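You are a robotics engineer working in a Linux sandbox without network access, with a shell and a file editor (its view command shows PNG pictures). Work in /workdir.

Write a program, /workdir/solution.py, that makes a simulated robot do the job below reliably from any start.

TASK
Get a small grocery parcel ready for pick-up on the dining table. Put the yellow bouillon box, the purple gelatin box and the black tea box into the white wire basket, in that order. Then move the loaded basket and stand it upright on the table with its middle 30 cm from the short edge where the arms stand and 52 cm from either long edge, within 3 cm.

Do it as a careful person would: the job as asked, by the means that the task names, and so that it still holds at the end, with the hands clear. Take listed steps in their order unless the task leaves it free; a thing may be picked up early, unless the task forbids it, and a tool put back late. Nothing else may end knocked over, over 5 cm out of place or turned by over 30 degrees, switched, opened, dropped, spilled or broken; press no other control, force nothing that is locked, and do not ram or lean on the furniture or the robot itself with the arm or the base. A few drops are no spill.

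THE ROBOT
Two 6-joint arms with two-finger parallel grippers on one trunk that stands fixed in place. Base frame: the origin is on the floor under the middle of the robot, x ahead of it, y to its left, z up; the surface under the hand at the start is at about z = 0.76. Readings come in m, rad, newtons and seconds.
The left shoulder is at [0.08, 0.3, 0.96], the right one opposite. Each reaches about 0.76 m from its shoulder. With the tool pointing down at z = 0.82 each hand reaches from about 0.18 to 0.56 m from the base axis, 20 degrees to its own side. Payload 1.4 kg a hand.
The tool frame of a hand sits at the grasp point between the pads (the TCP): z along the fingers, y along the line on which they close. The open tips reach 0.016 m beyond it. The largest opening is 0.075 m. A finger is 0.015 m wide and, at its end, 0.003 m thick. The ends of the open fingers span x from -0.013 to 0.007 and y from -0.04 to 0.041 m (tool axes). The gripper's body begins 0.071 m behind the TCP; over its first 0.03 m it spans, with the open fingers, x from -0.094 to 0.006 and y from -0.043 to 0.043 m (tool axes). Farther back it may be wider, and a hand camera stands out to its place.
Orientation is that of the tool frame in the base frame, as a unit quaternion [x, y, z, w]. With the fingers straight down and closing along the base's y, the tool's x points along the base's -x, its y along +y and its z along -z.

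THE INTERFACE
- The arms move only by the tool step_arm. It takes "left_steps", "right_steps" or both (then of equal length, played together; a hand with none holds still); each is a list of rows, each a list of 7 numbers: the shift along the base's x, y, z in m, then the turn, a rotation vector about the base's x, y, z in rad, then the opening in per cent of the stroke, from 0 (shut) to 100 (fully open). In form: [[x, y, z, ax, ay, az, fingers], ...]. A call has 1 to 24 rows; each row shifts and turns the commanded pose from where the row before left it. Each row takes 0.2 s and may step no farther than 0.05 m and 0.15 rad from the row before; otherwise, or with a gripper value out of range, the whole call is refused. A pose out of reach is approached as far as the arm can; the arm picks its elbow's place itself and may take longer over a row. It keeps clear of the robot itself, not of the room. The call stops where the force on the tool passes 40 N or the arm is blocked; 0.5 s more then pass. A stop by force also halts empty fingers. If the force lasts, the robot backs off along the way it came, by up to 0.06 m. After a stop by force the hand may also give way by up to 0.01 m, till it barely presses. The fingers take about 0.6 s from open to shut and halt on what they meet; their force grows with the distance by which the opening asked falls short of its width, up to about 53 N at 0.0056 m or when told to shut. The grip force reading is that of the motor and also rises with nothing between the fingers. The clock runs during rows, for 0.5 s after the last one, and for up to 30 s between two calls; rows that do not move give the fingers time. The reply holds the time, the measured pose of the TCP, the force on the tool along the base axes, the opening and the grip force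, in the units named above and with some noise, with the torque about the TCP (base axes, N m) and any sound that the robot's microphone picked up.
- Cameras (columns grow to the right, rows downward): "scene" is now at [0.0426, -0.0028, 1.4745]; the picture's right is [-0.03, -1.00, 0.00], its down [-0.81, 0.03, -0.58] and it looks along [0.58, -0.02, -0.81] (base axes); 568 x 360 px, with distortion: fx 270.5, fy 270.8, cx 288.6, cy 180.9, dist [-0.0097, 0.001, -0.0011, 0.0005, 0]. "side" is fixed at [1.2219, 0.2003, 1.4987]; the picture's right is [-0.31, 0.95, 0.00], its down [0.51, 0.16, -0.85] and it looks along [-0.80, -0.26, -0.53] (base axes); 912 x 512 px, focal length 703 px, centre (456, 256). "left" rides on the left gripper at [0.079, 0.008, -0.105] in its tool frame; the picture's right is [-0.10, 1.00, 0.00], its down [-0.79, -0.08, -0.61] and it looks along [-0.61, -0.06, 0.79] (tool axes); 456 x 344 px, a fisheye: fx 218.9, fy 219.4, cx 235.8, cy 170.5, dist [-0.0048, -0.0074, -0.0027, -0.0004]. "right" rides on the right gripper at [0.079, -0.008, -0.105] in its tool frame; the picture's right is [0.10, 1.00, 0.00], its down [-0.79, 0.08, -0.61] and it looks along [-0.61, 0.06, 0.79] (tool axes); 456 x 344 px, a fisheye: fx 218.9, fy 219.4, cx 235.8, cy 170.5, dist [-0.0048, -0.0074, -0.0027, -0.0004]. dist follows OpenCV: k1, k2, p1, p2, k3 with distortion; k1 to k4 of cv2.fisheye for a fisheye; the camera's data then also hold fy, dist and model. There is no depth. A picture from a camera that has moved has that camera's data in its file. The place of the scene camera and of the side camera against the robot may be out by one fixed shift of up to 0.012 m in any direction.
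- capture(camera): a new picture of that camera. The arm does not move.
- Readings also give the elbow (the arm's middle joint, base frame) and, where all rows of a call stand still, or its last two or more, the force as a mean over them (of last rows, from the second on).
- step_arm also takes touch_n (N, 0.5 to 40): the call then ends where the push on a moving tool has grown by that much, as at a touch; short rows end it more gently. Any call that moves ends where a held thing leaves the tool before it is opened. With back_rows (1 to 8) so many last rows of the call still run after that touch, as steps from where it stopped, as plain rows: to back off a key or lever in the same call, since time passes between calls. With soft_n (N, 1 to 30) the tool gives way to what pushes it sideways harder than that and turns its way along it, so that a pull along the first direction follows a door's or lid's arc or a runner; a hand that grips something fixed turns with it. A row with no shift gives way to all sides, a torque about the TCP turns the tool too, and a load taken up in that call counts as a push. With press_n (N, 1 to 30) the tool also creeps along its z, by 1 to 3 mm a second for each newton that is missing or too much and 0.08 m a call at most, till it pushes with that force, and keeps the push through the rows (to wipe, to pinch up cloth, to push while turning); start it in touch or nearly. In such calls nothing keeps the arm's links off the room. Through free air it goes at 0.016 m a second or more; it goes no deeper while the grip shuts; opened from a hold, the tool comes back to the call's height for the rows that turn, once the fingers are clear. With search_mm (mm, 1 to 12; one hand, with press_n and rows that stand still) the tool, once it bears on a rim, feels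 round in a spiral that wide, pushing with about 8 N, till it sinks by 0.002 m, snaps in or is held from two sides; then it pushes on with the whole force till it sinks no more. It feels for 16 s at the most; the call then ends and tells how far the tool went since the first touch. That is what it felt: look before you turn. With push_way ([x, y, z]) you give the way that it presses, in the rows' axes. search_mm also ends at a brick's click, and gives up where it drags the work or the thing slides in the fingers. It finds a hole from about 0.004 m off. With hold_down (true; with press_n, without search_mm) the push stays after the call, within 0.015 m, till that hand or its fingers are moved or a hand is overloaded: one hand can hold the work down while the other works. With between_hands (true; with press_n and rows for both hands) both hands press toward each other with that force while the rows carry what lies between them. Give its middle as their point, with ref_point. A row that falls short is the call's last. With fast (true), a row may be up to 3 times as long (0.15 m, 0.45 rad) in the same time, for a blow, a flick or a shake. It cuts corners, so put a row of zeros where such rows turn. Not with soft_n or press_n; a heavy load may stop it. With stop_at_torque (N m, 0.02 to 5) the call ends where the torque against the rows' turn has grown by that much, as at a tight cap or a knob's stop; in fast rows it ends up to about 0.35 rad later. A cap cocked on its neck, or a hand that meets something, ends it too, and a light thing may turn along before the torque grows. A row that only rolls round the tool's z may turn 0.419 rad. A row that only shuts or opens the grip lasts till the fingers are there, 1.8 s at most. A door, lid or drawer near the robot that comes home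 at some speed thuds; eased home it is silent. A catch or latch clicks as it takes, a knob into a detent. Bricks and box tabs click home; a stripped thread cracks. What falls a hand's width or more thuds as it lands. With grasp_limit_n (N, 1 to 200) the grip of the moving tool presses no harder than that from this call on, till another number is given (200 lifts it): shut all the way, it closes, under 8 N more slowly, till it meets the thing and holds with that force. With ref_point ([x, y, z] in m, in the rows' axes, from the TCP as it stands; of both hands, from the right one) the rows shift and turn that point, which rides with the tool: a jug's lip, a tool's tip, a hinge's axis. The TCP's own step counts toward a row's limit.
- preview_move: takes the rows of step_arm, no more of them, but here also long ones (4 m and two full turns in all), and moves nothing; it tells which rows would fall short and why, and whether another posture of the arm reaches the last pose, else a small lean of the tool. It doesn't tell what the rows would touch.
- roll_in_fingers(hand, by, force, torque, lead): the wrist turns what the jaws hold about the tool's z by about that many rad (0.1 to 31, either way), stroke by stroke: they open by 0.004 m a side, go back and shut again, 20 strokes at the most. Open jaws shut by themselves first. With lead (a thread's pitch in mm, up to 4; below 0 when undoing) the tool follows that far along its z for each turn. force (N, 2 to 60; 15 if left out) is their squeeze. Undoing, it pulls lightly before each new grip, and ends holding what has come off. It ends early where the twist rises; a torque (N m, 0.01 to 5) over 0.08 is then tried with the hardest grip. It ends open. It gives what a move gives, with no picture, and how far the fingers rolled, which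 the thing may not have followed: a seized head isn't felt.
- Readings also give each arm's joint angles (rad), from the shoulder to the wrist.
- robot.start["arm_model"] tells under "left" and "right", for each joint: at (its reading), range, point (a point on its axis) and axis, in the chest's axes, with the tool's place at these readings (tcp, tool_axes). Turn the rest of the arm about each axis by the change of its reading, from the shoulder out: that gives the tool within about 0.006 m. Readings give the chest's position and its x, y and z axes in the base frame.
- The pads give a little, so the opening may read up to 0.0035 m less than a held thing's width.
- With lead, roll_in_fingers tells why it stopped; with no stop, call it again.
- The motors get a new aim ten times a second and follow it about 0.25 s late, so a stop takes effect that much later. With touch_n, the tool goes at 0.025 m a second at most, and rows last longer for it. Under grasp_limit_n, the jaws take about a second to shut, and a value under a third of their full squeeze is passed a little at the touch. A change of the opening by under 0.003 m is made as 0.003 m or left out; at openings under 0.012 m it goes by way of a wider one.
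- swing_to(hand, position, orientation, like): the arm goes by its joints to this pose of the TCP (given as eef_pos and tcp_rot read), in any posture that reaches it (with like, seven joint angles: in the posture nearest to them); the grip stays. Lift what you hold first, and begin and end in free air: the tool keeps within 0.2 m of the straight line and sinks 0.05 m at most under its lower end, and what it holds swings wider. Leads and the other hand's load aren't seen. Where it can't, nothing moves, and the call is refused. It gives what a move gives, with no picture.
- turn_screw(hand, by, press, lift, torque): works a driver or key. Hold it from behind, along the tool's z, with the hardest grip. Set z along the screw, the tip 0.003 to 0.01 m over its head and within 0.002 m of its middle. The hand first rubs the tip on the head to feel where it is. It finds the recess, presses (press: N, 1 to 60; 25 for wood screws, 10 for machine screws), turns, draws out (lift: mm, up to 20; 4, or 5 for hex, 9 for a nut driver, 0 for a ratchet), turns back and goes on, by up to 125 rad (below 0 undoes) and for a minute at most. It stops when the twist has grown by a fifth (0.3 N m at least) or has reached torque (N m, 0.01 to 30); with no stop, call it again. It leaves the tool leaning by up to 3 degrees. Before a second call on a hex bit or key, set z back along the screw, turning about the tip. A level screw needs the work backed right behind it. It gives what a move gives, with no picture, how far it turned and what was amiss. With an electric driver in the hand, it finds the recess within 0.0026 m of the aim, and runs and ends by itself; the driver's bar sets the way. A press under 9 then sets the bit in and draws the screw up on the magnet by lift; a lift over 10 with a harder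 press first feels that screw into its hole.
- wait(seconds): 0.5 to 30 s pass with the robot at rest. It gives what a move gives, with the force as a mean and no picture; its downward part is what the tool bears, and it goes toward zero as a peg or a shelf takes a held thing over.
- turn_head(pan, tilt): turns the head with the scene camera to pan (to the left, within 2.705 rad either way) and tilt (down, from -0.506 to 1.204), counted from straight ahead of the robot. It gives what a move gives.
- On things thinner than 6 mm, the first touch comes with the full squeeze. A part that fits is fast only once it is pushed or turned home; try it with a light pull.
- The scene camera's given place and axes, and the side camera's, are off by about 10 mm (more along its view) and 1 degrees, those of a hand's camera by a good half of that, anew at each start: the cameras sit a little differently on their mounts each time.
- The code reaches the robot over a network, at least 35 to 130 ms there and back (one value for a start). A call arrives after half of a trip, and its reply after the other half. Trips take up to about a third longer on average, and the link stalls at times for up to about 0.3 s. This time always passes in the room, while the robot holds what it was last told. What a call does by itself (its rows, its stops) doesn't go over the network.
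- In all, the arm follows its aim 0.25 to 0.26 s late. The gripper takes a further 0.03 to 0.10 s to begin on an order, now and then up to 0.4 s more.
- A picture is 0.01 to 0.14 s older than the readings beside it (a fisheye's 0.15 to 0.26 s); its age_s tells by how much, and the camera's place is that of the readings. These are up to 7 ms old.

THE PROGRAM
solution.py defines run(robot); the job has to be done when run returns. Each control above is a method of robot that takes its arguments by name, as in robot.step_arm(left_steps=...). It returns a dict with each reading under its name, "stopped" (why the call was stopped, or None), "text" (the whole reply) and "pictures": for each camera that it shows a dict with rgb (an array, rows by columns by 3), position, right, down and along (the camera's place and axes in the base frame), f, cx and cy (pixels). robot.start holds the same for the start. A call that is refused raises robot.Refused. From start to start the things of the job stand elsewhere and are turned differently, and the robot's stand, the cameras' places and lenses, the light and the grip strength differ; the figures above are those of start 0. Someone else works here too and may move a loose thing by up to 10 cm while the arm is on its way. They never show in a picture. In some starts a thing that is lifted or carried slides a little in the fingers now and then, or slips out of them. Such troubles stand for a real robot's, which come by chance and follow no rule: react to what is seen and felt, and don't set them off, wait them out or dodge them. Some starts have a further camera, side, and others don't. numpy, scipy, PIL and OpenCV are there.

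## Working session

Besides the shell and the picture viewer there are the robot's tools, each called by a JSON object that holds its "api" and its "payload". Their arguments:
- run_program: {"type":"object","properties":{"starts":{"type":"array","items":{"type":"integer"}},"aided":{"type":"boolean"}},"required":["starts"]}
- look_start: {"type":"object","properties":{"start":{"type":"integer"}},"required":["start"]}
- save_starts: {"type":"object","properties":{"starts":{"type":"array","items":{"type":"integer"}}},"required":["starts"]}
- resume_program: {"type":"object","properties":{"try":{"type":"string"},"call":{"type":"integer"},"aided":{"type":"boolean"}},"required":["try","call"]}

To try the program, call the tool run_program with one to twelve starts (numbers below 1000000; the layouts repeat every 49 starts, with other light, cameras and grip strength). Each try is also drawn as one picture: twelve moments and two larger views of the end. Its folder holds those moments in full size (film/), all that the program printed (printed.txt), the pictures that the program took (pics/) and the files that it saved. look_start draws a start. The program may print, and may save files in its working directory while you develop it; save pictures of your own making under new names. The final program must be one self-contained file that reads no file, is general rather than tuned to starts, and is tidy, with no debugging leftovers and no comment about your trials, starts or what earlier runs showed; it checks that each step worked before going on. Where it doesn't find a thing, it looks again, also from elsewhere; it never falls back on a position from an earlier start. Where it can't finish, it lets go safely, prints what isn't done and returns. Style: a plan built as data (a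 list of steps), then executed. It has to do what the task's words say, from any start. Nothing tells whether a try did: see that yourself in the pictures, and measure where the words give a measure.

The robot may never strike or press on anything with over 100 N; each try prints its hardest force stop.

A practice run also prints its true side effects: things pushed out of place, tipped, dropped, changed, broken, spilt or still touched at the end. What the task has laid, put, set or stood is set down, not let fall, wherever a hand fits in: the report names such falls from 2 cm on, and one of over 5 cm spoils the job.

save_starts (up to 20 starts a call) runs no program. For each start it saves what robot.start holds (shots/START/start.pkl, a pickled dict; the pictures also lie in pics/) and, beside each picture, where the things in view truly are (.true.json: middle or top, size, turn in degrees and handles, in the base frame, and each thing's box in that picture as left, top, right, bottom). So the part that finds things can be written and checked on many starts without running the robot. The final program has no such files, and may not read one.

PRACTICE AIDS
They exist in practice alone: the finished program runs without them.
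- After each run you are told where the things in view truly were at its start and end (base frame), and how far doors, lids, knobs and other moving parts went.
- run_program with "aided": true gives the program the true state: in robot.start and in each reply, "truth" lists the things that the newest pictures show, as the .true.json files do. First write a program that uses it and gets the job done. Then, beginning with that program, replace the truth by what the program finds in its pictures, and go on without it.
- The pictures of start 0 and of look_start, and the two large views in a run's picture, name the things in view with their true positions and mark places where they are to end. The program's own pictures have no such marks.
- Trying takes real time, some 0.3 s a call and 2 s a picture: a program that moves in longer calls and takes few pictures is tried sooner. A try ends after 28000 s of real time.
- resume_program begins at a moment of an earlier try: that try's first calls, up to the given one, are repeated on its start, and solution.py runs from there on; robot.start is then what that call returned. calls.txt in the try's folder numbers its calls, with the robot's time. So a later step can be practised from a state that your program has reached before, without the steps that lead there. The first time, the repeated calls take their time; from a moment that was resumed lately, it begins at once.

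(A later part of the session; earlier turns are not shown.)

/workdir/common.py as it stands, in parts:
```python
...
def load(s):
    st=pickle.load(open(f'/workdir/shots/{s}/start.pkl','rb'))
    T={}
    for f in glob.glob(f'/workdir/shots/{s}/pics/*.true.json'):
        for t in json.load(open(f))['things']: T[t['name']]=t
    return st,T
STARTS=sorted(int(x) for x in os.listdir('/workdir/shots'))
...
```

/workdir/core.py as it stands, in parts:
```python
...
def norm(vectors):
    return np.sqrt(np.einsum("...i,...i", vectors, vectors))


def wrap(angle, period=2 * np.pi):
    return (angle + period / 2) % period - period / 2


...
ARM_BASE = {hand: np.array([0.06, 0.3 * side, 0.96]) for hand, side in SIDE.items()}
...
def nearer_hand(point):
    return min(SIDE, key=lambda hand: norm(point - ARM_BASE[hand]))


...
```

```bash
cd /workdir && cat common.py cmd.py ov2.py e5.py mock.py; ls shots | tr '\n' ' '
```

```text
import json,glob,pickle,os,numpy as np,cv2
np.set_printoptions(precision=4,suppress=True,linewidth=170)
def load(s):
    st=pickle.load(open(f'/workdir/shots/{s}/start.pkl','rb'))
    T={}
    for f in glob.glob(f'/workdir/shots/{s}/pics/*.true.json'):
        for t in json.load(open(f))['things']: T[t['name']]=t
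    return st,T
STARTS=sorted(int(x) for x in os.listdir('/workdir/shots'))
def save(name,rgb,k=1):
    if k!=1: rgb=cv2.resize(rgb,None,fx=k,fy=k,interpolation=cv2.INTER_CUBIC)
    cv2.imwrite('/workdir/v/'+name,rgb[:,:,::-1] if rgb.ndim==3 else rgb)
def grid(ims,cols):
    h=max(i.shape[0] for i in ims); w=max(i.shape[1] for i in ims)
    ims=[cv2.copyMakeBorder(i,0,h-i.shape[0],0,w-i.shape[1],0) for i in ims]
    while len(ims)%cols: ims.append(ims[0]*0)
    return np.vstack([np.hstack(ims[i:i+cols]) for i in range(0,len(ims),cols)])
def views(run):
    from core import View,Calibration,SIDE
    log,state=pickle.load(open(f'/workdir/runs/{run}/log.pkl','rb')); c=Calibration(); c.state=state; out=[]
    for i,(name,k,r) in enumerate(log):
        if name!='capture': last=r; continue
        h=k['camera']; v=View(h,r['pictures'][h],np.delete(last[h+'_joint angles'],2) if h in SIDE else None)
        if h!='side': v.pose=c.camera(v)
        v.last=last; v.i=i; v.truth={t['name']:t for t in r.get('truth',[])}; out.append(v)
    return c,out,log
from common import *
from core import *
import sys
log,_=pickle.load(open(f'runs/{sys.argv[1]}/log.pkl','rb')); h=sys.argv[2]; a,b=map(int,sys.argv[3:5])
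def meas(r): return pose(r[h+'_eef_pos'],Rotation.from_quat(r[h+'_tcp_rot']).as_rotvec())
C=meas(log[0][2])
for i,(n,k,r) in enumerate(log):
    if n=='step_arm':
        rows=k.get(h+'_steps',[])
        for row in rows: C=moved(C,np.array(row[:6]))
        if a<=i<=b and rows:
            q=np.delete(r[h+'_joint angles'],2)
            print(i,len(rows),r['time_s'],'cmd',C[:3,3].round(3),'miss',(1000*difference(C,meas(r))[:3]).round(),'dq',np.degrees(q-inverse(h,C)).round(1),'q',q,'F',r[h+'_wrist_force'],r['stopped'] and 'STOP')
        if r['stopped']: C=meas(r)
    elif a<=i<=b: print(i,n,k)
from ds import *
import sys
run=sys.argv[1]; ids=list(map(int,sys.argv[2].split(','))); k=3; h=sys.argv[4]
c,vs,log=views(run); ims=[]
for v in vs:
    if v.i not in ids: continue
    im=cv2.resize(np.clip(255*(v.rgb/255)**.55,0,255).astype(np.uint8),None,fx=k,fy=k,interpolation=cv2.INTER_CUBIC)
    q=np.delete(v.last[h+'_joint angles'],2); A=Arm(h,c); P,r=A.spheres(q,v.last[h+'_finger_gap'])
    off,sh=c.arm_errors(h); L=forward(h,q+off)[1]+sh
    for p in v.project(P[5:])[0]: cv2.circle(im,tuple(np.round((p+.5)*k).astype(int)),2,(255,0,0),-1)
    cv2.polylines(im,[np.round((v.project(L)[0]+.5)*k).astype(np.int32)],False,(0,120,255),2)
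    for n in NAMES:
        if n in v.truth: b=tblock(v.truth[n]); outline(im,v,b.pose,b.size,k=k)
    x,y=np.round(v.project(A.tool(q)[None,:3,3])[0][0]*k).astype(int); x=max(x-150,0); y=max(y-130,0)
    im=im[y:y+450,x:x+450].copy()
    cv2.putText(im,f'{v.i} {v.camera}',(5,15),0,.5,(0,255,0),1); ims.append(im)
save('m.png',grid(ims,int(sys.argv[3])))

def run(robot):
    rig=Rig(robot); h='right'; rig.opening[h]=0.0; z=[0]*7
    def tea():
        p=robot.capture(camera='right'); return np.array([t['centre'] for t in p['truth'] if 'tea' in t['name']][0])
    def probe(tag):
        a=tea()-rig.reading['right_eef_pos']; t=rig.reading['time_s']; F=rig.reading['right_wrist_force']
        rig.reading=robot.step_arm(right_steps=[z]); b=tea()-rig.reading['right_eef_pos']
        rig.reading=robot.wait(seconds=1.5); c=tea()-rig.reading['right_eef_pos']
        print(tag,((a-c)*1000).round(),((b-c)*1000).round(),F,flush=True)
    rig.reading=robot.wait(seconds=1.5); rig.start_afresh([h])
    B=inverse(h,shifted(forward(h,rig.aim[h])[0],.04*UP))
    A=inverse(h,shifted(forward(h,np.array([-0.159,1.237,0.675,0.513,0.929,-0.44]))[0],[-.01,0,.04]))
    rig.travel(h,[rig.aim[h],B],.01); probe('up')
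    def go(q,s):
        a=rig.aim[h]; rig.follow({h:[a+(q-a)*x for x in s]})
    lin=lambda n:np.linspace(0,1,n+1)[1:]
    ease=lambda n:(1-np.cos(np.pi*lin(n)))/2
    for tag,s in [('lin5',lin(5)),('lin3',lin(3)),('lin10',lin(10)),('ease8',ease(8)),('lin5+2',np.r_[lin(5),1,1])]:
        go(A,s); probe('A '+tag); go(B,s); probe('B '+tag)
import sys,signal,importlib.util
from common import *; from kin import *
class Mock:
    class Refused(Exception): pass
    def __init__(s,n):
        s.start,T=load(n); s.start['truth']=list(T.values()); s.n=0; s.pics=0; s.held={}; s.start['text']=''
        s.p={h:np.array(s.start[h+'_eef_pos']) for h in SIDE}; s.R={h:Rot.from_quat(s.start[h+'_tcp_rot']) for h in SIDE}; s.g={h:.075 for h in SIDE}
    def rep(s):
        r=dict(s.start); r['pictures']={}; s.n+=1; assert s.n<3000
        for h in SIDE: r[h+"_eef_pos"]=list(s.p[h]); r[h+'_tcp_rot']=list(s.R[h].as_quat()); r[h+'_finger_gap']=s.g[h]; r[h+'_joint angles']=list(np.insert(ik(h,s.p[h],s.R[h].as_matrix())[0],2,0))
        return r
    def tool(s,h): T=np.eye(4); T[:3,:3]=s.R[h].as_matrix(); T[:3,3]=s.p[h]; return T
    def step_arm(s,**k):
        for h in SIDE:
            rows=k.get(h+'_steps') or []; assert len(rows)<=24; json.dumps(rows)
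            for r in rows:
                assert np.linalg.norm(r[:3])<=.05 and np.linalg.norm(r[3:6])<=.15 and 0<=r[6]<=100
                s.p[h]=s.p[h]+r[:3]; s.R[h]=Rot.from_rotvec(r[3:6])*s.R[h]; T=s.tool(h)
                if r[6]>0: s.g[h]=r[6]*.00075; s.held.pop(h,None)
                elif h not in s.held:
                    s.g[h]=0
                    for t in s.start['truth']:
                        if 'centre' not in t: continue
                        c=np.array(t['centre']); d=np.linalg.norm(c-s.p[h]); B=np.eye(4); B[:3,3]=c; B[:3,:3]=Rot.from_euler('z',t['yaw'],degrees=True).as_matrix()
                        if 'box' in t['name'] and d<.06: s.g[h]=t['size'][1]; s.held[h]=t,np.linalg.inv(T)@B
                        if t['name']=='freezer basket' and s.p[h][2]>.9 and s.p[h][2]<.95 and d<.23: s.g[h]=.006; s.held[h]=t,np.linalg.inv(T)@B
                if h in s.held: t,G=s.held[h]; B=T@G; t['centre']=B[:3,3].round(3).tolist(); t['yaw']=np.degrees(np.arctan2(B[1,0],B[0,0]))
                q,sl,mg=ik(h,s.p[h],s.R[h].as_matrix())
                if sl<0 or mg<0: print('  mock: out of reach',h,s.p[h],sl,mg)
        return s.rep()
    def wait(s,seconds): return s.rep()
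    def capture(s,camera): s.pics+=1; return dict(text='',stopped=None,truth=s.start['truth'],pictures={camera:s.start['pictures'][camera]})
signal.alarm(500)
sp=importlib.util.spec_from_file_location('sol','/workdir/solution.py'); m=importlib.util.module_from_spec(sp); sp.loader.exec_module(m)
D='/tmp/mock'+sys.argv[1]; os.makedirs(D,exist_ok=True); os.chdir(D)
def TT(n): return [t for t in r.start['truth'] if t['name']==m.TRUE.get(n,n)][0]
def TP(n): t=TT(n); return m.flat_pose(*t['centre'][:2],np.radians(t['yaw']),t['centre'][2])
def trk(c,v): c.move_basket(TP('freezer basket'),0,0); return True
m.Calibration.track=m.Calibration.relocate=trk; m.Calibration.learn_fingers=lambda *a:True
def near(T,P): return T if abs(m.wrap(m.yaw_of(T)-m.yaw_of(P)))<1.6 else T@m.flat_pose(0,0,np.pi,0)
m.World.sight=lambda w,v,n,b,sg: b.pose if sg is m.IN_HAND else near(TP(n),b.pose)
m.World.search=lambda w,v,n: w.rest(n,m.STANCES[0],TP(n))
def ft(v,b): return m.flat_pose(.58,-.184,-np.pi/4) if int(n)%49==12 else m.flat_pose(.62,-.02,0)
m.find_table=ft
m.Rig.lower=lambda g,H,most: g.glide({h:m.shifted(g.aimed_tool(h),-.006*m.UP) for h in H})
for n in sys.argv[1:]:
    r=Mock(int(n)); m.run(r); print('MOCK OK',n,'calls',r.n,'pics',r.pics); os.system('grep -h "TRANSFER\\|CARRY\\|DRAG\\|TROUB" notes.txt')
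0 1 10 11 110 12 13 14 15 16 17 18 19 2 20 21 22 23 24 25 26 27 28 29 3 30 31 32 33 34 35 36 37 39 4 40 41 42 43 45 46 47 48 5 6 61 7 8 9 
```

```bash
cd /workdir && cat > t30.py <<'E'
from common import *
from core import *
for s in STARTS:
    st,T=load(s)
    o=[]
    for n in ['bouillon box','box of gelatin','box of black tea','freezer basket']:
        t=T.get(n)
        if t is None: o.append('   -   '); continue
        c=np.array(t['centre']); h=nearer_hand(c); out=c[:2]-ARM_BASE[h][:2]
        b=np.degrees(np.arctan2(out[1],out[0]))
        o.append(f"({c[0]:.2f},{c[1]:+.2f},y{t['yaw']:4.0f} r{norm(out):.2f} rel{abs(wrap(t['yaw']-b,180)):3.0f})" if 'box' in n else f"({c[0]:.2f},{c[1]:+.2f},{t['yaw']:3.0f})")
    print(f'{s:3d}',*o)
print(T['box of black tea'])
E
python3 t30.py
```

```text
  0 (0.53,+0.34,y -93 r0.47 rel 82) (0.46,-0.39,y  25 r0.41 rel 37) (0.69,-0.31,y  40 r0.63 rel 41) (0.50,+0.08,  0)
  1 (0.47,+0.42,y-146 r0.43 rel 17) (0.41,-0.31,y  66 r0.35 rel 68) (0.54,-0.33,y  51 r0.48 rel 54) (0.50,+0.13,  0)
  2 (0.38,+0.35,y  30 r0.32 rel 21) (0.51,-0.24,y 110 r0.45 rel 78) (0.64,-0.26,y 167 r0.58 rel 17) (0.50,+0.03,  0)
  3 (0.41,+0.42,y-144 r0.37 rel 17) (0.45,-0.30,y -69 r0.39 rel 69) (0.59,-0.33,y -50 r0.53 rel 47) (0.47,+0.03,  0)
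  4 (0.48,+0.27,y 145 r0.42 rel 30) (0.50,-0.41,y 168 r0.45 rel  3) (0.62,-0.43,y -47 r0.58 rel 34) (0.56,-0.13,  0)
  5 (0.45,+0.22,y  83 r0.40 rel 86) (0.49,-0.29,y -81 r0.43 rel 82) (0.71,-0.34,y 132 r0.65 rel 44) (0.52,-0.03,  0)
  6 (0.55,+0.12,y  60 r0.53 rel 81) (0.50,-0.47,y 161 r0.47 rel  2) (0.68,-0.38,y 105 r0.62 rel 68) (0.52,-0.21,  0)
  7 (0.57,+0.40,y 124 r0.52 rel 67) (0.52,-0.36,y  30 r0.47 rel 37) (0.74,-0.20,y-107 r0.68 rel 65) (0.48,-0.05,  0)
  8 (0.53,+0.43,y-112 r0.49 rel 52) (0.34,-0.24,y-111 r0.29 rel 56) (0.52,-0.36,y-127 r0.46 rel 60) (0.56,+0.05,  0)
  9 (0.44,+0.44,y-158 r0.40 rel  1) (0.57,-0.16,y -88 r0.53 rel 77) (0.71,-0.04,y 112 r0.70 rel 90) (0.50,+0.13,  0)
 10 (0.53,+0.32,y-107 r0.47 rel 71) (0.41,-0.37,y -56 r0.36 rel 44) (0.68,-0.28,y 178 r0.62 rel  4) (0.47,+0.04,  0)
 11 (0.46,+0.42,y 148 r0.41 rel 48) (0.45,-0.38,y-103 r0.39 rel 88) (0.60,-0.26,y  71 r0.54 rel 67) (0.59,+0.14,  0)
 12 (0.76,+0.31,y -24 r0.70 rel 25) (0.33,-0.24,y-136 r0.28 rel 32) (0.54,-0.27,y   1 r0.48 rel  2) (0.56,+0.10,-45)
 13 (0.48,+0.33,y -58 r0.42 rel 62) (0.51,-0.37,y-130 r0.46 rel 59) (0.65,-0.37,y 102 r0.60 rel 71) (0.48,+0.04,  0)
 14 (0.52,+0.11,y-171 r0.50 rel 32) (0.40,-0.46,y  96 r0.37 rel 59) (0.68,-0.42,y -96 r0.63 rel 85) (0.43,-0.17,  0)
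 15 (0.49,+0.37,y-152 r0.44 rel 18) (0.43,-0.07,y-120 r0.43 rel 28) (0.60,-0.23,y  48 r0.55 rel 41) (0.58,+0.09,  0)
 16 (0.51,+0.23,y-137 r0.46 rel 52) (0.47,-0.43,y -57 r0.43 rel 40) (0.62,-0.32,y 173 r0.57 rel  5) (0.45,-0.04,  0)
 17 (0.42,+0.27,y-104 r0.36 rel 81) (0.41,-0.40,y-113 r0.37 rel 82) (0.54,-0.42,y 106 r0.50 rel 60) (0.49,+0.01,  0)
 18 (0.54,+0.23,y  95 r0.48 rel 76) (0.52,-0.42,y  76 r0.47 rel 89) (0.69,-0.49,y-167 r0.66 rel 30) (0.61,-0.03,  0)
 19 (0.43,+0.46,y  72 r0.41 rel 49) (0.43,-0.28,y 140 r0.37 rel 42) (0.49,-0.17,y-172 r0.45 rel  8) (0.40,+0.10,  0)
 20 (0.37,+0.21,y 140 r0.32 rel 25) (0.43,-0.43,y  98 r0.39 rel 62) (0.63,-0.45,y  -1 r0.59 rel 14) (0.48,-0.04,  0)
 21 (0.44,+0.37,y-178 r0.38 rel  9) (0.47,-0.44,y  37 r0.43 rel 56) (0.59,-0.33,y-117 r0.53 rel 66) (0.58,-0.04,  0)
 22 (0.57,+0.07,y  24 r0.56 rel 48) (0.46,-0.53,y   4 r0.47 rel 34) (0.71,-0.52,y  13 r0.69 rel 32) (0.52,-0.21,  0)
 23 (0.54,+0.39,y  95 r0.49 rel 84) (0.44,-0.40,y -47 r0.39 rel 33) (0.67,-0.32,y  29 r0.61 rel 30) (0.52,-0.01,  0)
 24 (0.42,+0.22,y  17 r0.37 rel 29) (0.47,-0.46,y 108 r0.44 rel 50) (0.68,-0.32,y-125 r0.62 rel 57) (0.43,-0.18,  0)
 25 (0.45,+0.21,y  80 r0.40 rel 87) (0.40,-0.45,y  29 r0.38 rel 53) (0.68,-0.25,y  20 r0.62 rel 15) (0.44,-0.05,  0)
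 26 (0.50,+0.34,y 121 r0.44 rel 64) (0.52,-0.32,y-157 r0.46 rel 26) (0.68,-0.32,y  73 r0.62 rel 75) (0.47,-0.02,  0)
 27 (0.48,+0.34,y  74 r0.42 rel 69) (0.54,-0.38,y-128 r0.49 rel 61) (0.72,-0.28,y -20 r0.66 rel 22) (0.53,-0.02,  0)
 28 (0.53,+0.42,y -98 r0.48 rel 67) (0.45,-0.24,y 104 r0.39 rel 85) (0.61,-0.31,y-175 r0.55 rel  6) (0.46,+0.02,  0)
 29 (0.60,+0.44,y -80 r0.56 rel 86) (0.52,-0.27,y  94 r0.46 rel 89) (0.75,-0.33,y-177 r0.69 rel  5) (0.50,+0.06,  0)
 30 (0.37,+0.34,y 141 r0.32 rel 46) (0.34,-0.29,y  83 r0.29 rel 81) (0.48,-0.37,y 108 r0.43 rel 63) (0.51,-0.01,  0)
 31 (0.58,+0.35,y 156 r0.52 rel 29) (0.43,-0.15,y  97 r0.40 rel 75) (0.68,-0.28,y 122 r0.62 rel 60) (0.54,+0.11,  0)
 32 (0.40,+0.29,y  50 r0.34 rel 51) (0.47,-0.13,y -95 r0.44 rel 63) (0.52,-0.39,y 125 r0.47 rel 44) (0.60,+0.00,  0)
 33 (0.39,+0.15,y 102 r0.36 rel 54) (0.50,-0.42,y 118 r0.46 rel 46) (0.70,-0.41,y-160 r0.65 rel 30) (0.47,-0.11,  0)
 34 (0.59,+0.36,y 101 r0.53 rel 86) (0.45,-0.21,y  31 r0.40 rel 18) (0.63,-0.36,y 160 r0.57 rel 14) (0.57,+0.06,  0)
 35 (0.41,+0.16,y -44 r0.38 rel 22) (0.38,-0.46,y  62 r0.36 rel 88) (0.60,-0.47,y  86 r0.56 rel 77) (0.51,-0.18,  0)
 36 (0.44,+0.31,y-178 r0.38 rel  1) (0.45,-0.40,y 167 r0.40 rel  2) (0.63,-0.31,y   8 r0.57 rel  9) (0.42,-0.17,  0)
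 37 (0.41,+0.42,y 155 r0.37 rel 44) (0.34,-0.25,y  -9 r0.28 rel 19) (0.58,-0.25,y 143 r0.53 rel 42) (0.43,+0.15,  0)
 39 (0.49,+0.33,y-106 r0.43 rel 69) (0.36,-0.32,y 140 r0.30 rel 36) (0.51,-0.38,y 126 r0.46 rel 44) (0.48,-0.03,  0)
 40 (0.42,+0.10,y -15 r0.41 rel 14) (0.40,-0.47,y-144 r0.38 rel 62) (0.55,-0.46,y  10 r0.51 rel 28) (0.46,-0.16,  0)
 41 (0.48,+0.17,y  49 r0.44 rel 66) (0.43,-0.49,y   7 r0.42 rel 34) (0.74,-0.40,y  94 r0.68 rel 77) (0.58,-0.20,  0)
 42 (0.57,+0.49,y -71 r0.54 rel 88) (0.48,+0.01,y-137 r0.51 rel 77) (0.60,-0.08,y-125 r0.59 rel 33) (0.65,+0.21,  0)
 43 (0.46,+0.46,y 160 r0.43 rel 42) (0.43,-0.26,y 102 r0.37 rel 85) (0.58,-0.18,y  50 r0.53 rel 37) (0.55,+0.20,  0)
 45 (0.48,+0.25,y  -3 r0.42 rel  4) (0.47,-0.45,y  94 r0.44 rel 66) (0.65,-0.43,y  34 r0.60 rel 47) (0.47,-0.02,  0)
 46 (0.54,+0.14,y-142 r0.51 rel 56) (0.45,-0.54,y   3 r0.45 rel 34) (0.46,-0.44,y  83 r0.43 rel 78) (0.48,-0.15,  0)
 47 (0.61,+0.42,y-135 r0.56 rel 33) (0.38,-0.16,y-120 r0.35 rel 36) (0.61,-0.18,y -18 r0.56 rel 30) (0.41,+0.12,  0)
 48 (0.47,+0.39,y  87 r0.42 rel 75) (0.46,-0.23,y 102 r0.41 rel 88) (0.61,-0.15,y-162 r0.57 rel  3) (0.66,+0.12,  0)
 61 (0.76,+0.31,y -24 r0.70 rel 25) (0.33,-0.24,y-136 r0.28 rel 32) (0.54,-0.27,y   1 r0.48 rel  2) (0.56,+0.10,-45)
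110 (0.76,+0.31,y -24 r0.70 rel 25) (0.33,-0.24,y-136 r0.28 rel 32) (0.54,-0.27,y   1 r0.48 rel  2) (0.56,+0.10,-45)
{'name': 'box of black tea', 'centre': [0.535, -0.271, 0.797], 'size': [0.12, 0.065, 0.075], 'yaw': 1.0, 'tilt': 0, 'foot_top_z': [0.76, 0.835], 'box': [-6, 163, 36, 226]}
```

```bash
cd /workdir && ls runs/015_start7 runs/015_start6; python3 cmd.py 015_start7 right 188 235; sed -n '/^188 DRAG/,/^240 DRAG/p' runs/015_start7/notes.txt
```

```text
runs/015_start6:
calls.txt
film
film.png
notes.txt
pics
printed.txt
solution.py

runs/015_start7:
calls.txt
film
film.png
log.pkl
notes.txt
pics
printed.txt
solution.py
states.pkl
188 capture {'camera': 'right'}
189 2 363.6 cmd [ 0.582 -0.25   0.969] miss [ 0. -5.  3.] dq [-0.6 -0.3 -0.1  0.3 -0.   0.1] q [ 0.068  0.497  1.356  0.59   1.384 -0.524] F [-0.8, -0.6, 0.6] None
190 8 365.8 cmd [ 0.635 -0.243  0.947] miss [-1. -4.  4.] dq [-0.5 -0.6  0.   0.5 -0.2  0.3] q [ 0.101  0.663  1.216  0.527  1.401 -0.862] F [-3.6, -1.2, -2.1] None
191 capture {'camera': 'scene'}
192 capture {'camera': 'right'}
193 16 370.2 cmd [ 0.731 -0.201  0.891] miss [-2. -4.  5.] dq [-0.4 -0.9  0.5  0.7 -0.1  0.4] q [ 0.169  1.03   0.916  0.384  1.424 -1.6  ] F [-7.3, -1.4, -0.3] None
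194 2 371.1 cmd [ 0.731 -0.198  0.888] miss [-1. -6.  6.] dq [-0.5 -1.   0.5  0.4 -0.   0.3] q [ 0.169  1.033  0.915  0.375  1.419 -1.604] F [-6.9, -0.2, 1.2] None
195 2 372.1 cmd [ 0.73  -0.197  0.885] miss [ 1. -4.  7.] dq [-0.3 -0.8  0.2  0.1  0.   0.1] q [ 0.175  1.04   0.909  0.374  1.422 -1.606] F [-15.1, -2.4, -0.3] None
196 2 373.1 cmd [ 0.728 -0.199  0.883] miss [ 1. -3.  8.] dq [-0.2 -0.8  0.2 -0.1  0.1  0. ] q [ 0.173  1.038  0.915  0.374  1.421 -1.604] F [1.3, 0.8, 1.5] None
197 capture {'camera': 'scene'}
198 capture {'camera': 'right'}
199 7 375.6 cmd [ 0.731 -0.201  0.836] miss [ 2. -1. 14.] dq [ 0.  -1.1 -0.3  0.6  0.4  0.3] q [ 0.169  1.112  0.939  0.284  1.408 -1.613] F [-5.0, -0.6, 1.7] None
200 2 376.6 cmd [ 0.733 -0.202  0.837] miss [ 2.  0. 13.] dq [ 0.1 -1.2 -0.2  0.5  0.1  0.2] q [ 0.169  1.114  0.935  0.279  1.408 -1.614] F [-5.3, 0.1, 2.2] None
201 2 377.5 cmd [ 0.732 -0.203  0.835] miss [ 3.  0. 14.] dq [ 0.1 -1.2  0.  -0.2  0.1  0.1] q [ 0.168  1.115  0.939  0.269  1.41  -1.614] F [-12.9, -1.4, 2.0] None
202 2 378.5 cmd [ 0.731 -0.204  0.834] miss [ 5.  1. 15.] dq [ 0.1 -1.2  0.1 -0.9 -0.   0. ] q [ 0.168  1.115  0.937  0.269  1.408 -1.614] F [-5.7, 0.5, 0.3] None
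203 6 380.2 cmd [ 0.722 -0.207  0.826] miss [15.  3. 23.] dq [ 0.1 -0.2 -1.7 -2.4  0.3 -0.1] q [ 0.164  1.084  1.049  0.131  1.407 -1.621] F [12.4, 2.7, -0.2] None
204 17 384.2 cmd [ 0.653 -0.233  0.826] miss [ 1. -1. -5.] dq [ 0.1  0.9 -0.8  0.5  0.6 -0. ] q [ 0.133  0.833  1.595 -0.073  1.389 -1.641] F [4.6, 0.8, -2.3] None
205 17 388.2 cmd [ 0.584 -0.259  0.827] miss [-1. -1. -7.] dq [ 0.1  0.8 -0.4  0.6  0.6  0.5] q [ 0.093  0.623  1.99  -0.246  1.36  -1.662] F [3.9, 0.9, -1.7] None
206 9 390.6 cmd [ 0.597 -0.252  0.89 ] miss [ -2.  -3. -10.] dq [-0.4  0.9  0.4 -0.4 -0.1 -0.4] q [ 0.098  0.517  1.871 -0.024  1.361 -1.663] F [-3.2, -0.3, -1.7] None
207 2 391.7 cmd [ 0.597 -0.252  0.89 ] miss [-2. -3. -9.] dq [-0.3  0.9  0.3 -0.3 -0.1 -0.3] q [ 0.099  0.517  1.869 -0.023  1.361 -1.662] F [-0.2, 0.4, -1.9] None
208 16 395.5 cmd [ 0.444 -0.395  0.977] miss [ 2.  0. -5.] dq [ 0.1  0.8  0.2 -0.5 -0.2 -0.2] q [-0.202  0.079  1.857  0.634  1.468 -0.829] F [1.9, 0.1, -0.5] None
209 16 399.3 cmd [ 0.242 -0.401  1.047] miss [ 1. -2. -2.] dq [-0.3  0.6  0.  -0.3 -0.3 -0.8] q [-0.508 -0.347  1.843  1.3    1.571 -0.009] F [0.6, 1.0, -2.1] None
210 capture {'camera': 'scene'}
211 22 406.8 cmd [ 0.622 -0.214  0.999] miss [-1. -3.  4.] dq [-0.4 -0.5  0.   0.4 -0.3  0.1] q [ 0.265  0.621  1.138  0.574  1.855 -0.506] F [-4.6, -1.4, -1.5] None
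212 capture {'camera': 'right'}
213 8 409.6 cmd [ 0.636 -0.282  0.99 ] miss [ 0. -1.  6.] dq [ 0.1 -0.5 -0.2 -0.   0.6 -0.2] q [ 0.044  0.805  0.75   0.894  1.52  -0.377] F [-5.4, 0.6, -0.9] None
214 capture {'camera': 'right'}
215 2 414.1 cmd [ 0.636 -0.282  0.99 ] miss [ 0. -1.  0.] dq [-0.1  0.2 -0.3  0.2 -0.  -0.2] q [ 0.04   0.817  0.747  0.897  1.51  -0.377] F [-4.8, 0.5, -1.9] None
216 8 416.3 cmd [ 0.662 -0.266  0.957] miss [-1. -4.  8.] dq [-0.4 -0.4 -0.9  1.   0.3  0.5] q [ 0.072  0.874  0.768  0.799  1.485 -0.705] F [-2.0, -0.6, 1.3] None
217 capture {'camera': 'scene'}
218 capture {'camera': 'right'}
219 19 421.3 cmd [ 0.724 -0.206  0.885] miss [ 0. -4.  8.] dq [-0.4 -0.9  0.1  0.3  0.1  0.4] q [ 0.155  1.056  0.831  0.504  1.396 -1.632] F [-2.5, -1.8, 1.2] None
220 2 422.3 cmd [ 0.727 -0.205  0.888] miss [-0. -3.  5.] dq [-0.3 -0.5 -0.1  0.6 -0.2  0.3] q [ 0.159  1.07   0.808  0.51   1.4   -1.634] F [-8.5, -0.7, -0.7] None
221 2 423.2 cmd [ 0.725 -0.206  0.885] miss [ 1. -3.  2.] dq [-0.3 -0.2 -0.  -0.  -0.3  0.2] q [ 0.159  1.068  0.829  0.496  1.398 -1.634] F [2.7, 0.2, 1.1] None
222 2 424.2 cmd [ 0.725 -0.206  0.889] miss [ 0. -3. -2.] dq [-0.3 -0.   0.3 -0.2 -0.2  0.2] q [ 0.159  1.068  0.827  0.501  1.403 -1.634] F [-4.3, -0.3, -0.9] None
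223 capture {'camera': 'scene'}
224 capture {'camera': 'right'}
225 7 426.9 cmd [ 0.728 -0.201  0.841] miss [ 2. -3. 10.] dq [-0.2 -0.9 -0.2  0.2  0.2  0.4] q [ 0.162  1.126  0.867  0.396  1.393 -1.642] F [-1.0, -0.5, 1.1] None
226 2 427.8 cmd [ 0.728 -0.203  0.84 ] miss [ 2. -2. 10.] dq [-0.1 -1.   0.1 -0.1  0.3  0.4] q [ 0.162  1.127  0.867  0.393  1.393 -1.642] F [-0.6, -0.3, 2.6] None
227 2 428.8 cmd [ 0.728 -0.204  0.838] miss [ 3. -2. 12.] dq [-0.2 -1.1  0.3 -0.5  0.3  0.3] q [ 0.159  1.129  0.867  0.393  1.393 -1.646] F [-5.3, -1.0, 1.5] None
228 2 429.7 cmd [ 0.727 -0.203  0.838] miss [ 3. -2. 12.] dq [-0.1 -0.9 -0.1 -0.3  0.4  0.1] q [ 0.161  1.133  0.859  0.401  1.393 -1.646] F [-6.7, -1.3, 1.8] None
229 7 431.7 cmd [ 0.718 -0.21   0.829] miss [13.  3. 19.] dq [ 0.1 -0.  -1.6 -1.9  0.3 -0.4] q [ 0.157  1.091  0.99   0.255  1.388 -1.66 ] F [6.0, 2.1, 1.6] None
230 17 435.7 cmd [ 0.649 -0.235  0.829] miss [ 2.  1. -5.] dq [ 0.2  1.1 -0.8 -0.2  0.6 -0.1] q [ 0.126  0.826  1.553  0.026  1.372 -1.679] F [4.7, 1.3, -1.7] None
231 17 439.6 cmd [ 0.581 -0.261  0.829] miss [-2. -0. -6.] dq [ 0.2  0.7 -0.3  0.8  0.6  0.4] q [ 0.084  0.606  1.955 -0.129  1.344 -1.702] F [4.7, 0.5, -1.8] None
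232 9 442.0 cmd [ 0.594 -0.255  0.893] miss [ -2.  -2. -10.] dq [-0.2  0.9  0.4 -0.3 -0.  -0.5] q [ 0.091  0.511  1.822  0.091  1.346 -1.702] F [0.5, -0.1, -2.0] None
233 2 443.2 cmd [ 0.594 -0.255  0.893] miss [-1. -2. -9.] dq [-0.2  0.9  0.4 -0.3 -0.  -0.5] q [ 0.091  0.51   1.822  0.091  1.346 -1.702] F [1.9, 0.2, -1.6] None
234 16 446.9 cmd [ 0.435 -0.394  0.974] miss [ 2.  0. -3.] dq [ 0.1  0.8 -0.3  0.   0.  -0.2] q [-0.206  0.077  1.841  0.698  1.463 -0.846] F [1.9, -0.4, -1.0] None
235 16 450.7 cmd [ 0.24  -0.4    1.043] miss [ 2. -2. -0.] dq [-0.3  0.8 -0.5  0.1 -0.4 -0.9] q [-0.508 -0.344  1.848  1.307  1.569 -0.01 ] F [1.1, -0.2, 0.1] None
188 DRAG tea right [-0.139 -0.049 -0.   ] tilt 48
189    fingers [('r', 0.0, 5.0)]
191  look scene True (0.522,0.062,0.760,5) true(0.521,0.064,0.845,5) t0
192  look right True (0.522,0.062,0.760,5) true(0.521,0.064,0.845,5) t0
192   sight right tea  q0.41 l0.96 s0.43 v1.00 exp (0.734,-0.206,0.797,72) got (0.736,-0.207,0.800,73) d4 true(0.737,-0.205,0.797,-107) t0 
197  look scene True (0.522,0.062,0.760,5) true(0.521,0.064,0.845,5) t0
198  look right True (0.523,0.062,0.760,5) true(0.521,0.064,0.845,5) t0
198   sight right tea  q0.47 l1.02 s0.46 v1.00 exp (0.736,-0.207,0.797,73) got (0.739,-0.207,0.801,73) d5 true(0.737,-0.205,0.797,-107) t0 
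207    fingers [('r', 0.0381, 10.4)]
210  look scene True (0.523,0.062,0.760,5) true(0.521,0.064,0.845,5) t0
210   sight scene bou  q0.34 l0.47 s0.71 v0.99 exp (0.543,0.177,0.802,-132) got (0.545,0.179,0.802,-130) d3 true(0.542,0.179,0.802,-131) t0 
210   sight scene gel  q0.34 l0.63 s0.54 v1.00 exp (0.494,0.100,0.803,115) got (0.494,0.101,0.804,114) d2 true(0.493,0.101,0.803,115) t0 
210   sight scene tea  q0.03 l0.14 s0.21 v0.99 exp (0.600,-0.256,0.797,73) got (0.599,-0.220,0.796,43)  true(0.732,-0.207,0.797,-108) t0 FAIL
210     search scene q0.42 (0.733,-0.208,0.798,73)
210   SEARCH scene tea (0.733,-0.208,0.797,73) [0.12  0.065 0.075] true(0.732,-0.207,0.797,-108) t0
212  look right True (0.522,0.062,0.760,5) true(0.521,0.064,0.845,5) t0
212   sight right tea  q0.38 l0.90 s0.42 v1.00 exp (0.733,-0.208,0.797,73) got (0.733,-0.208,0.798,73) d1 true(0.732,-0.207,0.797,-108) t0 
214  look right True (0.522,0.061,0.760,5) true(0.521,0.064,0.845,5) t0
214   sight right tea  q0.35 l0.90 s0.39 v1.00 exp (0.733,-0.208,0.797,73) got (0.730,-0.213,0.801,72) d8 true(0.732,-0.207,0.797,-108) t0 
214 DRAG tea right [-0.139 -0.048 -0.   ] tilt 45
215    fingers [('r', 0.0, 3.2)]
217  look scene True (0.522,0.062,0.760,5) true(0.521,0.064,0.845,5) t0
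218  look right True (0.522,0.062,0.760,5) true(0.521,0.064,0.845,5) t0
218   sight right tea  q0.37 l0.93 s0.40 v1.00 exp (0.730,-0.213,0.797,72) got (0.731,-0.210,0.800,72) d5 true(0.732,-0.207,0.797,-108) t0 
223  look scene True (0.522,0.062,0.760,5) true(0.521,0.064,0.845,5) t0
224  look right True (0.522,0.062,0.760,5) true(0.521,0.064,0.845,5) t0
224   sight right tea  q0.46 l1.02 s0.45 v0.96 exp (0.731,-0.210,0.797,72) got (0.734,-0.209,0.802,72) d6 true(0.732,-0.207,0.797,-108) t0 
233    fingers [('r', 0.0381, 7.4)]
236  look scene True (0.523,0.062,0.760,5) true(0.521,0.064,0.845,5) t0
236   sight scene bou  q0.35 l0.48 s0.73 v0.99 exp (0.543,0.177,0.802,-132) got (0.545,0.179,0.802,-130) d3 true(0.542,0.179,0.802,-131) t0 
236   sight scene gel  q0.33 l0.62 s0.53 v1.00 exp (0.494,0.100,0.803,115) got (0.494,0.101,0.804,115) d1 true(0.493,0.101,0.803,115) t0 
236   sight scene tea  q0.04 l0.21 s0.20 v0.82 exp (0.595,-0.257,0.797,72) got (0.629,-0.180,0.797,72)  true(0.727,-0.21,0.797,-108) t0 FAIL
236     search scene q0.45 (0.728,-0.210,0.798,72)
236   SEARCH scene tea (0.728,-0.210,0.797,72) [0.12  0.065 0.075] true(0.727,-0.21,0.797,-108) t0
238  look right False (0.523,0.062,0.760,5) true(0.521,0.064,0.845,5) t0
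238   sight right tea  q0.27 l0.87 s0.31 v1.00 exp (0.728,-0.210,0.797,72) got (0.734,-0.206,0.792,75) d13 true(0.727,-0.21,0.797,-108) t0 
240  look right True (0.522,0.062,0.760,5) true(0.521,0.064,0.845,5) t0
240   sight right tea  q0.37 l0.91 s0.41 v0.91 exp (0.734,-0.206,0.797,75) got (0.728,-0.209,0.798,73) d10 true(0.727,-0.21,0.797,-108) t0 
240 DRAG tea right [-0.142 -0.041 -0.   ] tilt 42
```

```bash
cd /workdir && ls *.py; grep -n "^def " /tmp/e_plans_old.py; sed -n '/^def awkward/,/^def handle_holds/p' /tmp/e_plans_old.py; grep -n -i -A32 "def push\|def nudge\|def shove" runs/010_start7/solution.py | head -120
```

```text
aid1.py
aid2.py
cmd.py
common.py
core.py
dog.py
draw.py
ds.py
e1.py
e1_full.py
e2.py
e3.py
e4.py
e5.py
fitbasket.py
fitbasket2.py
fiterr.py
fiterr2.py
fithand.py
j1.py
j2.py
kin.py
m1.py
mock.py
mont.py
ov.py
ov2.py
p1.py
p2.py
p3.py
solution.py
spy.py
summ.py
t1.py
t10.py
t11.py
t12.py
t13.py
t14.py
t15.py
t16.py
t17.py
t18.py
t19.py
t2.py
t20.py
t21.py
t3.py
t30.py
t4.py
t5.py
t6.py
t7.py
t8.py
t9.py
vis.py
xlib.py
xlib2.py
53:def barred(condition):
57:def tightness(room):
62:def reach_cost(arm, tools):
69:def room_cost(space, tools, gap):
75:def descent(tools):
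80:def release_gap(width):
84:def viewpoints(arm, space, target):
96:def holds(size, count, square=False):
117:def picks(arm, space, box, options):
126:def puts(arm, space, options, spots, count=30000):
134:def basket_spots(space, size):
143:def elbow_room(space, block):
150:def table_spots(space, size):
157:def ways_in(arms, space, box, detour_cost):
171:def crowding(earlier, earlier_size, later, later_size):
180:def leaving_room(ways, sizes):
190:def detours(arms, space, box, wanted):
205:def plan_transfers(arms, space, boxes, detour_cost):
216:def awkwardness(arm, space, box):
224:def pushed(box, contact, travel):
236:def pushes(arm, space, box, count=40000):
269:def handle_holds(end, count):
278:def basket_path(start, end, count):
283:def hindrance(baskets, box):
291:def handier_places(space, box):
300:def pick_up_places(space):
307:def plan_carry(arms, space, targets):
def awkwardness(arm, space, box):
    """How far boxes on the table are from lying where the arm can easily take them."""
    out = box.middle[..., :2] - ARM_BASE[arm.hand][:2]
    in_line = np.abs((out * box.pose[..., :2, box.size[:2].argmax()]).sum(-1)) / norm(out)
    beyond = norm(out) - 0.44 - 0.24 * in_line ** 2
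    return np.maximum(beyond, 0.2 * beyond) + np.maximum(0.06 - elbow_room(space, box), 0)


def pushed(box, contact, travel):
    """The poses of a box while a fingertip that sticks to it at a point moves along (base frame)."""
    spread = (0.33 * norm(box.size[:2])) ** 2
    lever = coordinates(box.pose, contact).T[..., None] * [[1], [1], [0]]
    poses = [np.broadcast_to(box.pose, travel.shape[:-1] + (4, 4))]
    for _ in range(6):
        arm = (poses[-1][..., :3, :3] @ lever)[..., 0]
        turn = np.cross(arm, travel / 6) / (spread + norm(arm) ** 2)[..., None]
        poses.append(moved(poses[-1], np.concatenate([travel / 6 - np.cross(turn, arm), turn], -1)))
    return np.array(poses[::2])


def pushes(arm, space, box, count=40000):
    """Low pushes with the shut fingertips that leave a box easier to take."""
    quarter = RNG.integers(0, 4, count)
    half, face = box.size[quarter % 2] / 2, box.size[1 - quarter % 2] / 2
    height = np.minimum(RNG.uniform(0.016, 0.03, count), np.minimum(0.8 * half, box.size[2] - 0.008))
    side = box.pose @ pose(turn=quarter[:, None] * UP * np.pi / 2)
    contact = place(side, np.stack([-half, RNG.uniform(-1, 1, count) * (face - 0.012),
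                                    height - box.size[2] / 2], -1)[:, None])[:, 0]
    slant, length = np.radians(RNG.uniform(-28, 28, count)), RNG.uniform(0.02, 0.09, count)
    travel = (side @ pose(turn=slant[:, None] * UP))[:, :3, 0] * length[:, None]
    out = contact - ARM_BASE[arm.hand]
    tool = tool_pose(contact, np.arctan2(out[:, 1], out[:, 0]) + RNG.uniform(-0.7, 0.7, count),
                     RNG.uniform(0, 1.15, count), RNG.uniform(-1.7, 1.7, count)) @ pose(-FINGERTIP)
    touch, start = shifted(tool, -0.005 * side[:, :3, 0]), shifted(tool, -0.024 * side[:, :3, 0])
    tools = np.array([shifted(start, 1.6 * STANDOFF * UP), start,
                      *(shifted(touch, share * travel) for share in np.linspace(0, 1, 4))])
    options = Options(tools=tools.swapaxes(0, 1), boxes=pushed(box, contact, travel).swapaxes(0, 1),
                      cost=reach_cost(arm, tools) + slant ** 2).ranked()
    after = Block(options.boxes[:, -1], box.size)
    gain = awkwardness(arm, space, box) - awkwardness(arm, space, after)
    options = options.costing(-40 * gain + barred(gain < 0.01) + tightness(elbow_room(space, after) + 0.005))

    def cost(part):
        tools, boxes = part.tools.swapaxes(0, 1), part.boxes.swapaxes(0, 1)
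        centres, radii = gripper_spheres(0.0)
        room = Block(boxes[[0, 0, 0, 1, 2, 3]], box.size).distance(place(tools, centres)) - radii
        tips = centres[:, 2] > 0.01
        fouls = (room[..., ~tips].min(-1) < np.minimum(room[..., tips].min(-1), SAFE)).any(0)
        return room_cost(space, tools, 0.0) + barred(fouls | (room[:2].min((0, 2)) < SAFE))

    return options.sifted(cost, 30)


def handle_holds(end, count):
902:def pushed(box, contact, travel):
903-    """The poses of a box while a fingertip that sticks to it at a point moves along (base frame)."""
904-    spread = (0.33 * norm(box.size[:2])) ** 2
905-    lever = coordinates(box.pose, contact).T[..., None] * [[1], [1], [0]]
906-    poses = [np.broadcast_to(box.pose, travel.shape[:-1] + (4, 4))]
907-    for _ in range(6):
908-        arm = (poses[-1][..., :3, :3] @ lever)[..., 0]
909-        turn = np.cross(arm, travel / 6) / (spread + norm(arm) ** 2)[..., None]
910-        poses.append(moved(poses[-1], np.concatenate([travel / 6 - np.cross(turn, arm), turn], -1)))
911-    return np.array(poses[::2])
912-
913-
914:def pushes(arm, space, box, count=40000):
915-    """Low pushes with the shut fingertips that leave a box easier to take."""
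916-    quarter = RNG.integers(0, 4, count)
917-    half, face = box.size[quarter % 2] / 2, box.size[1 - quarter % 2] / 2
918-    height = np.minimum(RNG.uniform(0.016, 0.03, count), np.minimum(0.8 * half, box.size[2] - 0.008))
919-    side = box.pose @ pose(turn=quarter[:, None] * UP * np.pi / 2)
920-    contact = place(side, np.stack([-half, RNG.uniform(-1, 1, count) * (face - 0.012),
921-                                    height - box.size[2] / 2], -1)[:, None])[:, 0]
922-    slant, length = np.radians(RNG.uniform(-28, 28, count)), RNG.uniform(0.02, 0.09, count)
923-    travel = (side @ pose(turn=slant[:, None] * UP))[:, :3, 0] * length[:, None]
924-    out = contact - ARM_BASE[arm.hand]
925-    tool = tool_pose(contact, np.arctan2(out[:, 1], out[:, 0]) + RNG.uniform(-0.7, 0.7, count),
926-                     RNG.uniform(0, 1.15, count), RNG.uniform(-1.7, 1.7, count)) @ pose(-FINGERTIP)
927-    touch, start = shifted(tool, -0.005 * side[:, :3, 0]), shifted(tool, -0.024 * side[:, :3, 0])
928-    tools = np.array([shifted(start, 1.6 * STANDOFF * UP), start,
929-                      *(shifted(touch, share * travel) for share in np.linspace(0, 1, 4))])
930-    options = Options(tools=tools.swapaxes(0, 1), boxes=pushed(box, contact, travel).swapaxes(0, 1),
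931-                      cost=reach_cost(arm, tools) + slant ** 2).ranked()
932-    after = Block(options.boxes[:, -1], box.size)
933-    gain = awkwardness(arm, space, box) - awkwardness(arm, space, after)
934-    options = options.costing(-40 * gain + barred(gain < 0.01) + tightness(elbow_room(space, after) + 0.005))
935-
936-    def cost(part):
937-        tools, boxes = part.tools.swapaxes(0, 1), part.boxes.swapaxes(0, 1)
938-        centres, radii = gripper_spheres(0.0)
939-        room = Block(boxes[[0, 0, 0, 1, 2, 3]], box.size).distance(place(tools, centres)) - radii
940-        tips = centres[:, 2] > 0.01
941-        fouls = (room[..., ~tips].min(-1) < np.minimum(room[..., tips].min(-1), SAFE)).any(0)
942-        return room_cost(space, tools, 0.0) + barred(fouls | (room[:2].min((0, 2)) < SAFE))
943-
944-    return options.sifted(cost, 30)
945-
946-
--
1258:    def push(self, hand, name, way):
1259-        rig = self.rig
1260-        box = self.world.boxes[name]
1261-        self.park(set(SIDE) - {hand})
1262-        rig.fingers([hand], 0.0, grasp_limit_n=BOX_GRIP)
1263-        self.hover(hand, way.tools[0])
1264-        above, start, touch, *_, end = self.confirm(hand, name, box) @ way.tools
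1265-        rig.glide({hand: start})
1266-        rig.trim([hand])
1267-        rig.glide({hand: touch}, 0.006)
1268-        rig.glide({hand: end}, 0.006)
1269-        self.world.boxes[name] = Block(way.boxes[-1], box.size)
1270-        self.world.look(hand)
1271-        note("push", name, box.pose, way.boxes[-1], way.tools)
1272-        self.retreat(hand, shifted(end, (touch - end)[:3, 3] * 0.02 / stride(touch, end)))
1273-        self.world.look(hand)
1274-
1275-    def retreat(self, hand, tool):
1276-        self.rig.glide({hand: tool})
1277-
1278-    def carry(self, target, grips):
1279-        rig, world = self.rig, self.world
1280-        start, back = world.basket, pose((0, 0, -HANDLE_STANDOFF))
1281-        self.park()
1282-        rig.fingers(SIDE, HANDLE_GAP)
1283-        for hand in SIDE:
1284-            self.hover(hand, start @ grips[hand].hold @ back)
1285-            world.look(hand)
1286-        if stride(start, world.basket) > 0.015:
1287-            raise Trouble("the basket is not where it was")
1288-        start = world.basket
1289-        rig.glide({hand: start @ grips[hand].hold @ back for hand in SIDE})
1290-        rig.glide({hand: start @ grips[hand].hold for hand in SIDE})
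```

```bash
cd /workdir && for s in 7 41 6 9; do echo == $s; cut -c1-200 runs/010_start$s/printed.txt | head -50; done
```

```text
== 7
38 lon box left c6.9 tilt 19 askew [ 7. -0.  2.] down 1.2 held [ 0 -1 -2] 5 held [-5 -1  1] 0 set 8.4 put (0.510,-0.015,-153) (0.509,-0.016,-153) z0.802 t0
66 gelatin right c4.7 tilt 40 askew [ 0. -0.  0.] down 0.9 held [ 0  1 -2] 2 held [3 2 1] 1 set 7.3 put (0.469,0.059,78) (0.467,0.058,77) z0.803 t0
91 shift [] [0.52  0.067]
104 handles [0.006 0.006] [0.012 0.058]
116 carried (0.520,0.067,4) (0.521,0.068,4) z0.845 t0
131 MOVED ack tea (0.755,-0.151,-148) (0.754,-0.176,-117) z0.797 t0
131 push (0.737,-0.205,-107) -> (0.755,-0.151,-148) (0.754,-0.176,-117) z0.797 t0 len 0.087
145 push (0.754,-0.176,-117) -> (0.774,-0.140,-153) (0.774,-0.148,-128) z0.797 t0 len 0.071
151 shift [] [0.51  0.102]
164 handles [0.006 0.006] [0.038 0.037]
176 carried (0.510,0.102,4) (0.51,0.102,4) z0.845 t0
194 push (0.774,-0.148,-128) -> (0.799,-0.121,-151) (0.801,-0.122,-141) z0.797 t0 len 0.052
209 push (0.802,-0.121,-141) -> (0.830,-0.099,-168) (0.835,-0.102,-153) z0.797 t0 len 0.055
box of black tea: it cannot be taken where it is
box of black tea: it cannot be taken where it is
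box of black tea: it cannot be taken where it is
235 shift [] [0.502 0.124]
251 handles [0.006 0.006] [0.045 0.028]
263 carried (0.502,0.124,2) (0.501,0.126,1) z0.845 t0
END the box of black tea is not in the basket
== 41
39 lon box right c7.3 tilt 52 askew [ 0. -0.  0.] down 1.4 held [-1 -4 -1] 2 held [-8 -1 -1] 0 set 8.5 put (0.618,-0.317,-51) (0.622,-0.323,-51) z0.802 t0
65 gelatin right c5.4 tilt 6 askew [ 0. -0.  0.] down 0.9 held [ 0 -2 -3] 0 held [ 2  0 -3] 0 set 3.2 put (0.547,-0.276,78) (0.544,-0.278,79) z0.803 t0
89 shift [] [ 0.499 -0.004]
105 handles [0.006 0.006] [0.069 0.115]
117 carried (0.499,-0.004,1) (0.5,-0.006,1) z0.845 t0
135 MOVED ack tea (0.785,-0.406,145) (0.788,-0.391,121) z0.797 t0
135 push (0.737,-0.403,94) -> (0.785,-0.406,145) (0.788,-0.391,121) z0.797 t0 len 0.085
152 MOVED ack tea (0.814,-0.435,167) (0.803,-0.405,126) z0.797 t0
152 push (0.788,-0.391,121) -> (0.814,-0.435,167) (0.803,-0.405,126) z0.797 t0 len 0.089
168 MOVED ack tea (0.831,-0.440,164) (0.828,-0.426,136) z0.797 t0
168 push (0.803,-0.405,126) -> (0.831,-0.440,164) (0.828,-0.426,136) z0.797 t0 len 0.075
185 push (0.828,-0.426,136) -> (0.854,-0.452,155) (0.856,-0.447,146) z0.797 t0 len 0.047
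box of black tea: it cannot be taken where it is
box of black tea: it cannot be taken where it is
box of black tea: it cannot be taken where it is
box of black tea: it cannot be taken where it is
box of black tea: it cannot be taken where it is
END the box of black tea is not in the basket
== 6
39 lon box right c8.0 tilt 52 askew [14.  0. 11.] down 1.2 held [-1  2 -1] 2 held [-1  2 -2] 3 set 3.6 put (0.546,-0.249,-55) (0.547,-0.249,-56) z0.802 t0
66 gelatin right c5.7 tilt 13 askew [-0. -0.  0.] down 0.4 held [-4  3 -5] 1 held [-3  1 -6] 1 set 1.3 put (0.484,-0.263,104) (0.488,-0.265,103) z0.803 t0
91 shift [] [0.504 0.002]
107 handles [0.006 0.006] [0.011 0.069]
118 carried (0.504,0.002,1) (0.505,0.003,0) z0.845 t0
127 MOVED ack tea (0.678,-0.378,105) (0.639,-0.315,106) z0.797 t0
box of black tea: things are not where they were
141 MOVED ack tea (0.674,-0.298,155) (0.686,-0.287,135) z0.797 t0
141 push (0.639,-0.315,106) -> (0.674,-0.298,155) (0.686,-0.287,135) z0.797 t0 len 0.082
155 MOVED ack tea (0.707,-0.265,178) (0.709,-0.252,162) z0.797 t0
155 push (0.686,-0.287,135) -> (0.707,-0.265,178) (0.709,-0.252,162) z0.797 t0 len 0.071
161 shift [7.825] [0.502 0.035]
177 handles [0.006 0.006] [0.061 0.016]
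189 carried (0.502,0.035,-1) (0.507,0.036,-1) z0.845 t0
194 ack tea right c4.9 tilt 52 askew [-0. -0.  0.] down 1.2 held [-1 -1  1] 2 held [ 0 -2  3] 0 set 3.8 put (0.500,0.113,-112) (0.503,0.116,-113) z0.803 t0
235 handles [0.006 0.006] [0.289 0.454]
247 carried (0.690,-0.020,-1) (0.691,-0.017,-2) z0.845 t0
== 9
39 lon box left c7.5 tilt 8 askew [ 0. -0. -0.] down 1.2 held [ 0 -1  0] 1 held [ 2  0 -2] 1 set 3.5 put (0.469,0.241,176) (0.47,0.242,175) z0.802 t0
62 gelatin right c5.8 tilt 55 askew [ 1.  0. -1.] down 1.1 held [-1 -1  1] 1 held [3 0 1] 1 set 3.9 put (0.481,0.157,-92) (0.482,0.156,-92) z0.803 t0
88 shift [] [0.456 0.204]
102 handles [0.007 0.006] [0.07  0.013]
114 carried (0.456,0.204,-0) (0.459,0.205,0) z0.845 t0
128 MOVED ack tea (0.756,-0.031,163) (0.754,-0.008,136) z0.797 t0
128 push (0.708,-0.039,112) -> (0.756,-0.031,163) (0.754,-0.008,136) z0.797 t0 len 0.084
135 ack tea left c8.1T tilt 65 askew [-0. -0. -0.] down 2.9 held [45 -5  1] 0 box of black tea: stopped in row 1 (left hand): the held thing left the tool; the commanded pose is now the measured one
153 MOVED ack tea (0.754,-0.008,136) (0.734,0.001,135) z0.797 t0
161 ack tea left c3.5T tilt 58 askew [ 0. -0. -0.] down 1.2 held [-8 -4 -4] 0 held [-8  0 -5] 3 set 6.7 put (0.451,-0.100,158) (0.451,-0.1,159) z0.797 t0
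187 ack tea left c0.5 tilt 28 askew [-0. -0. -0.] down 0.5 held [1 0 1] 1 held [-1 -2  3] 0 set 4.2 put (0.451,0.110,95) (0.452,0.106,94) z0.803 t0
228 handles [0.006 0.006] [0.173 0.239]
241 carried (0.640,-0.020,-0) (0.642,-0.017,-1) z0.845 t0
```

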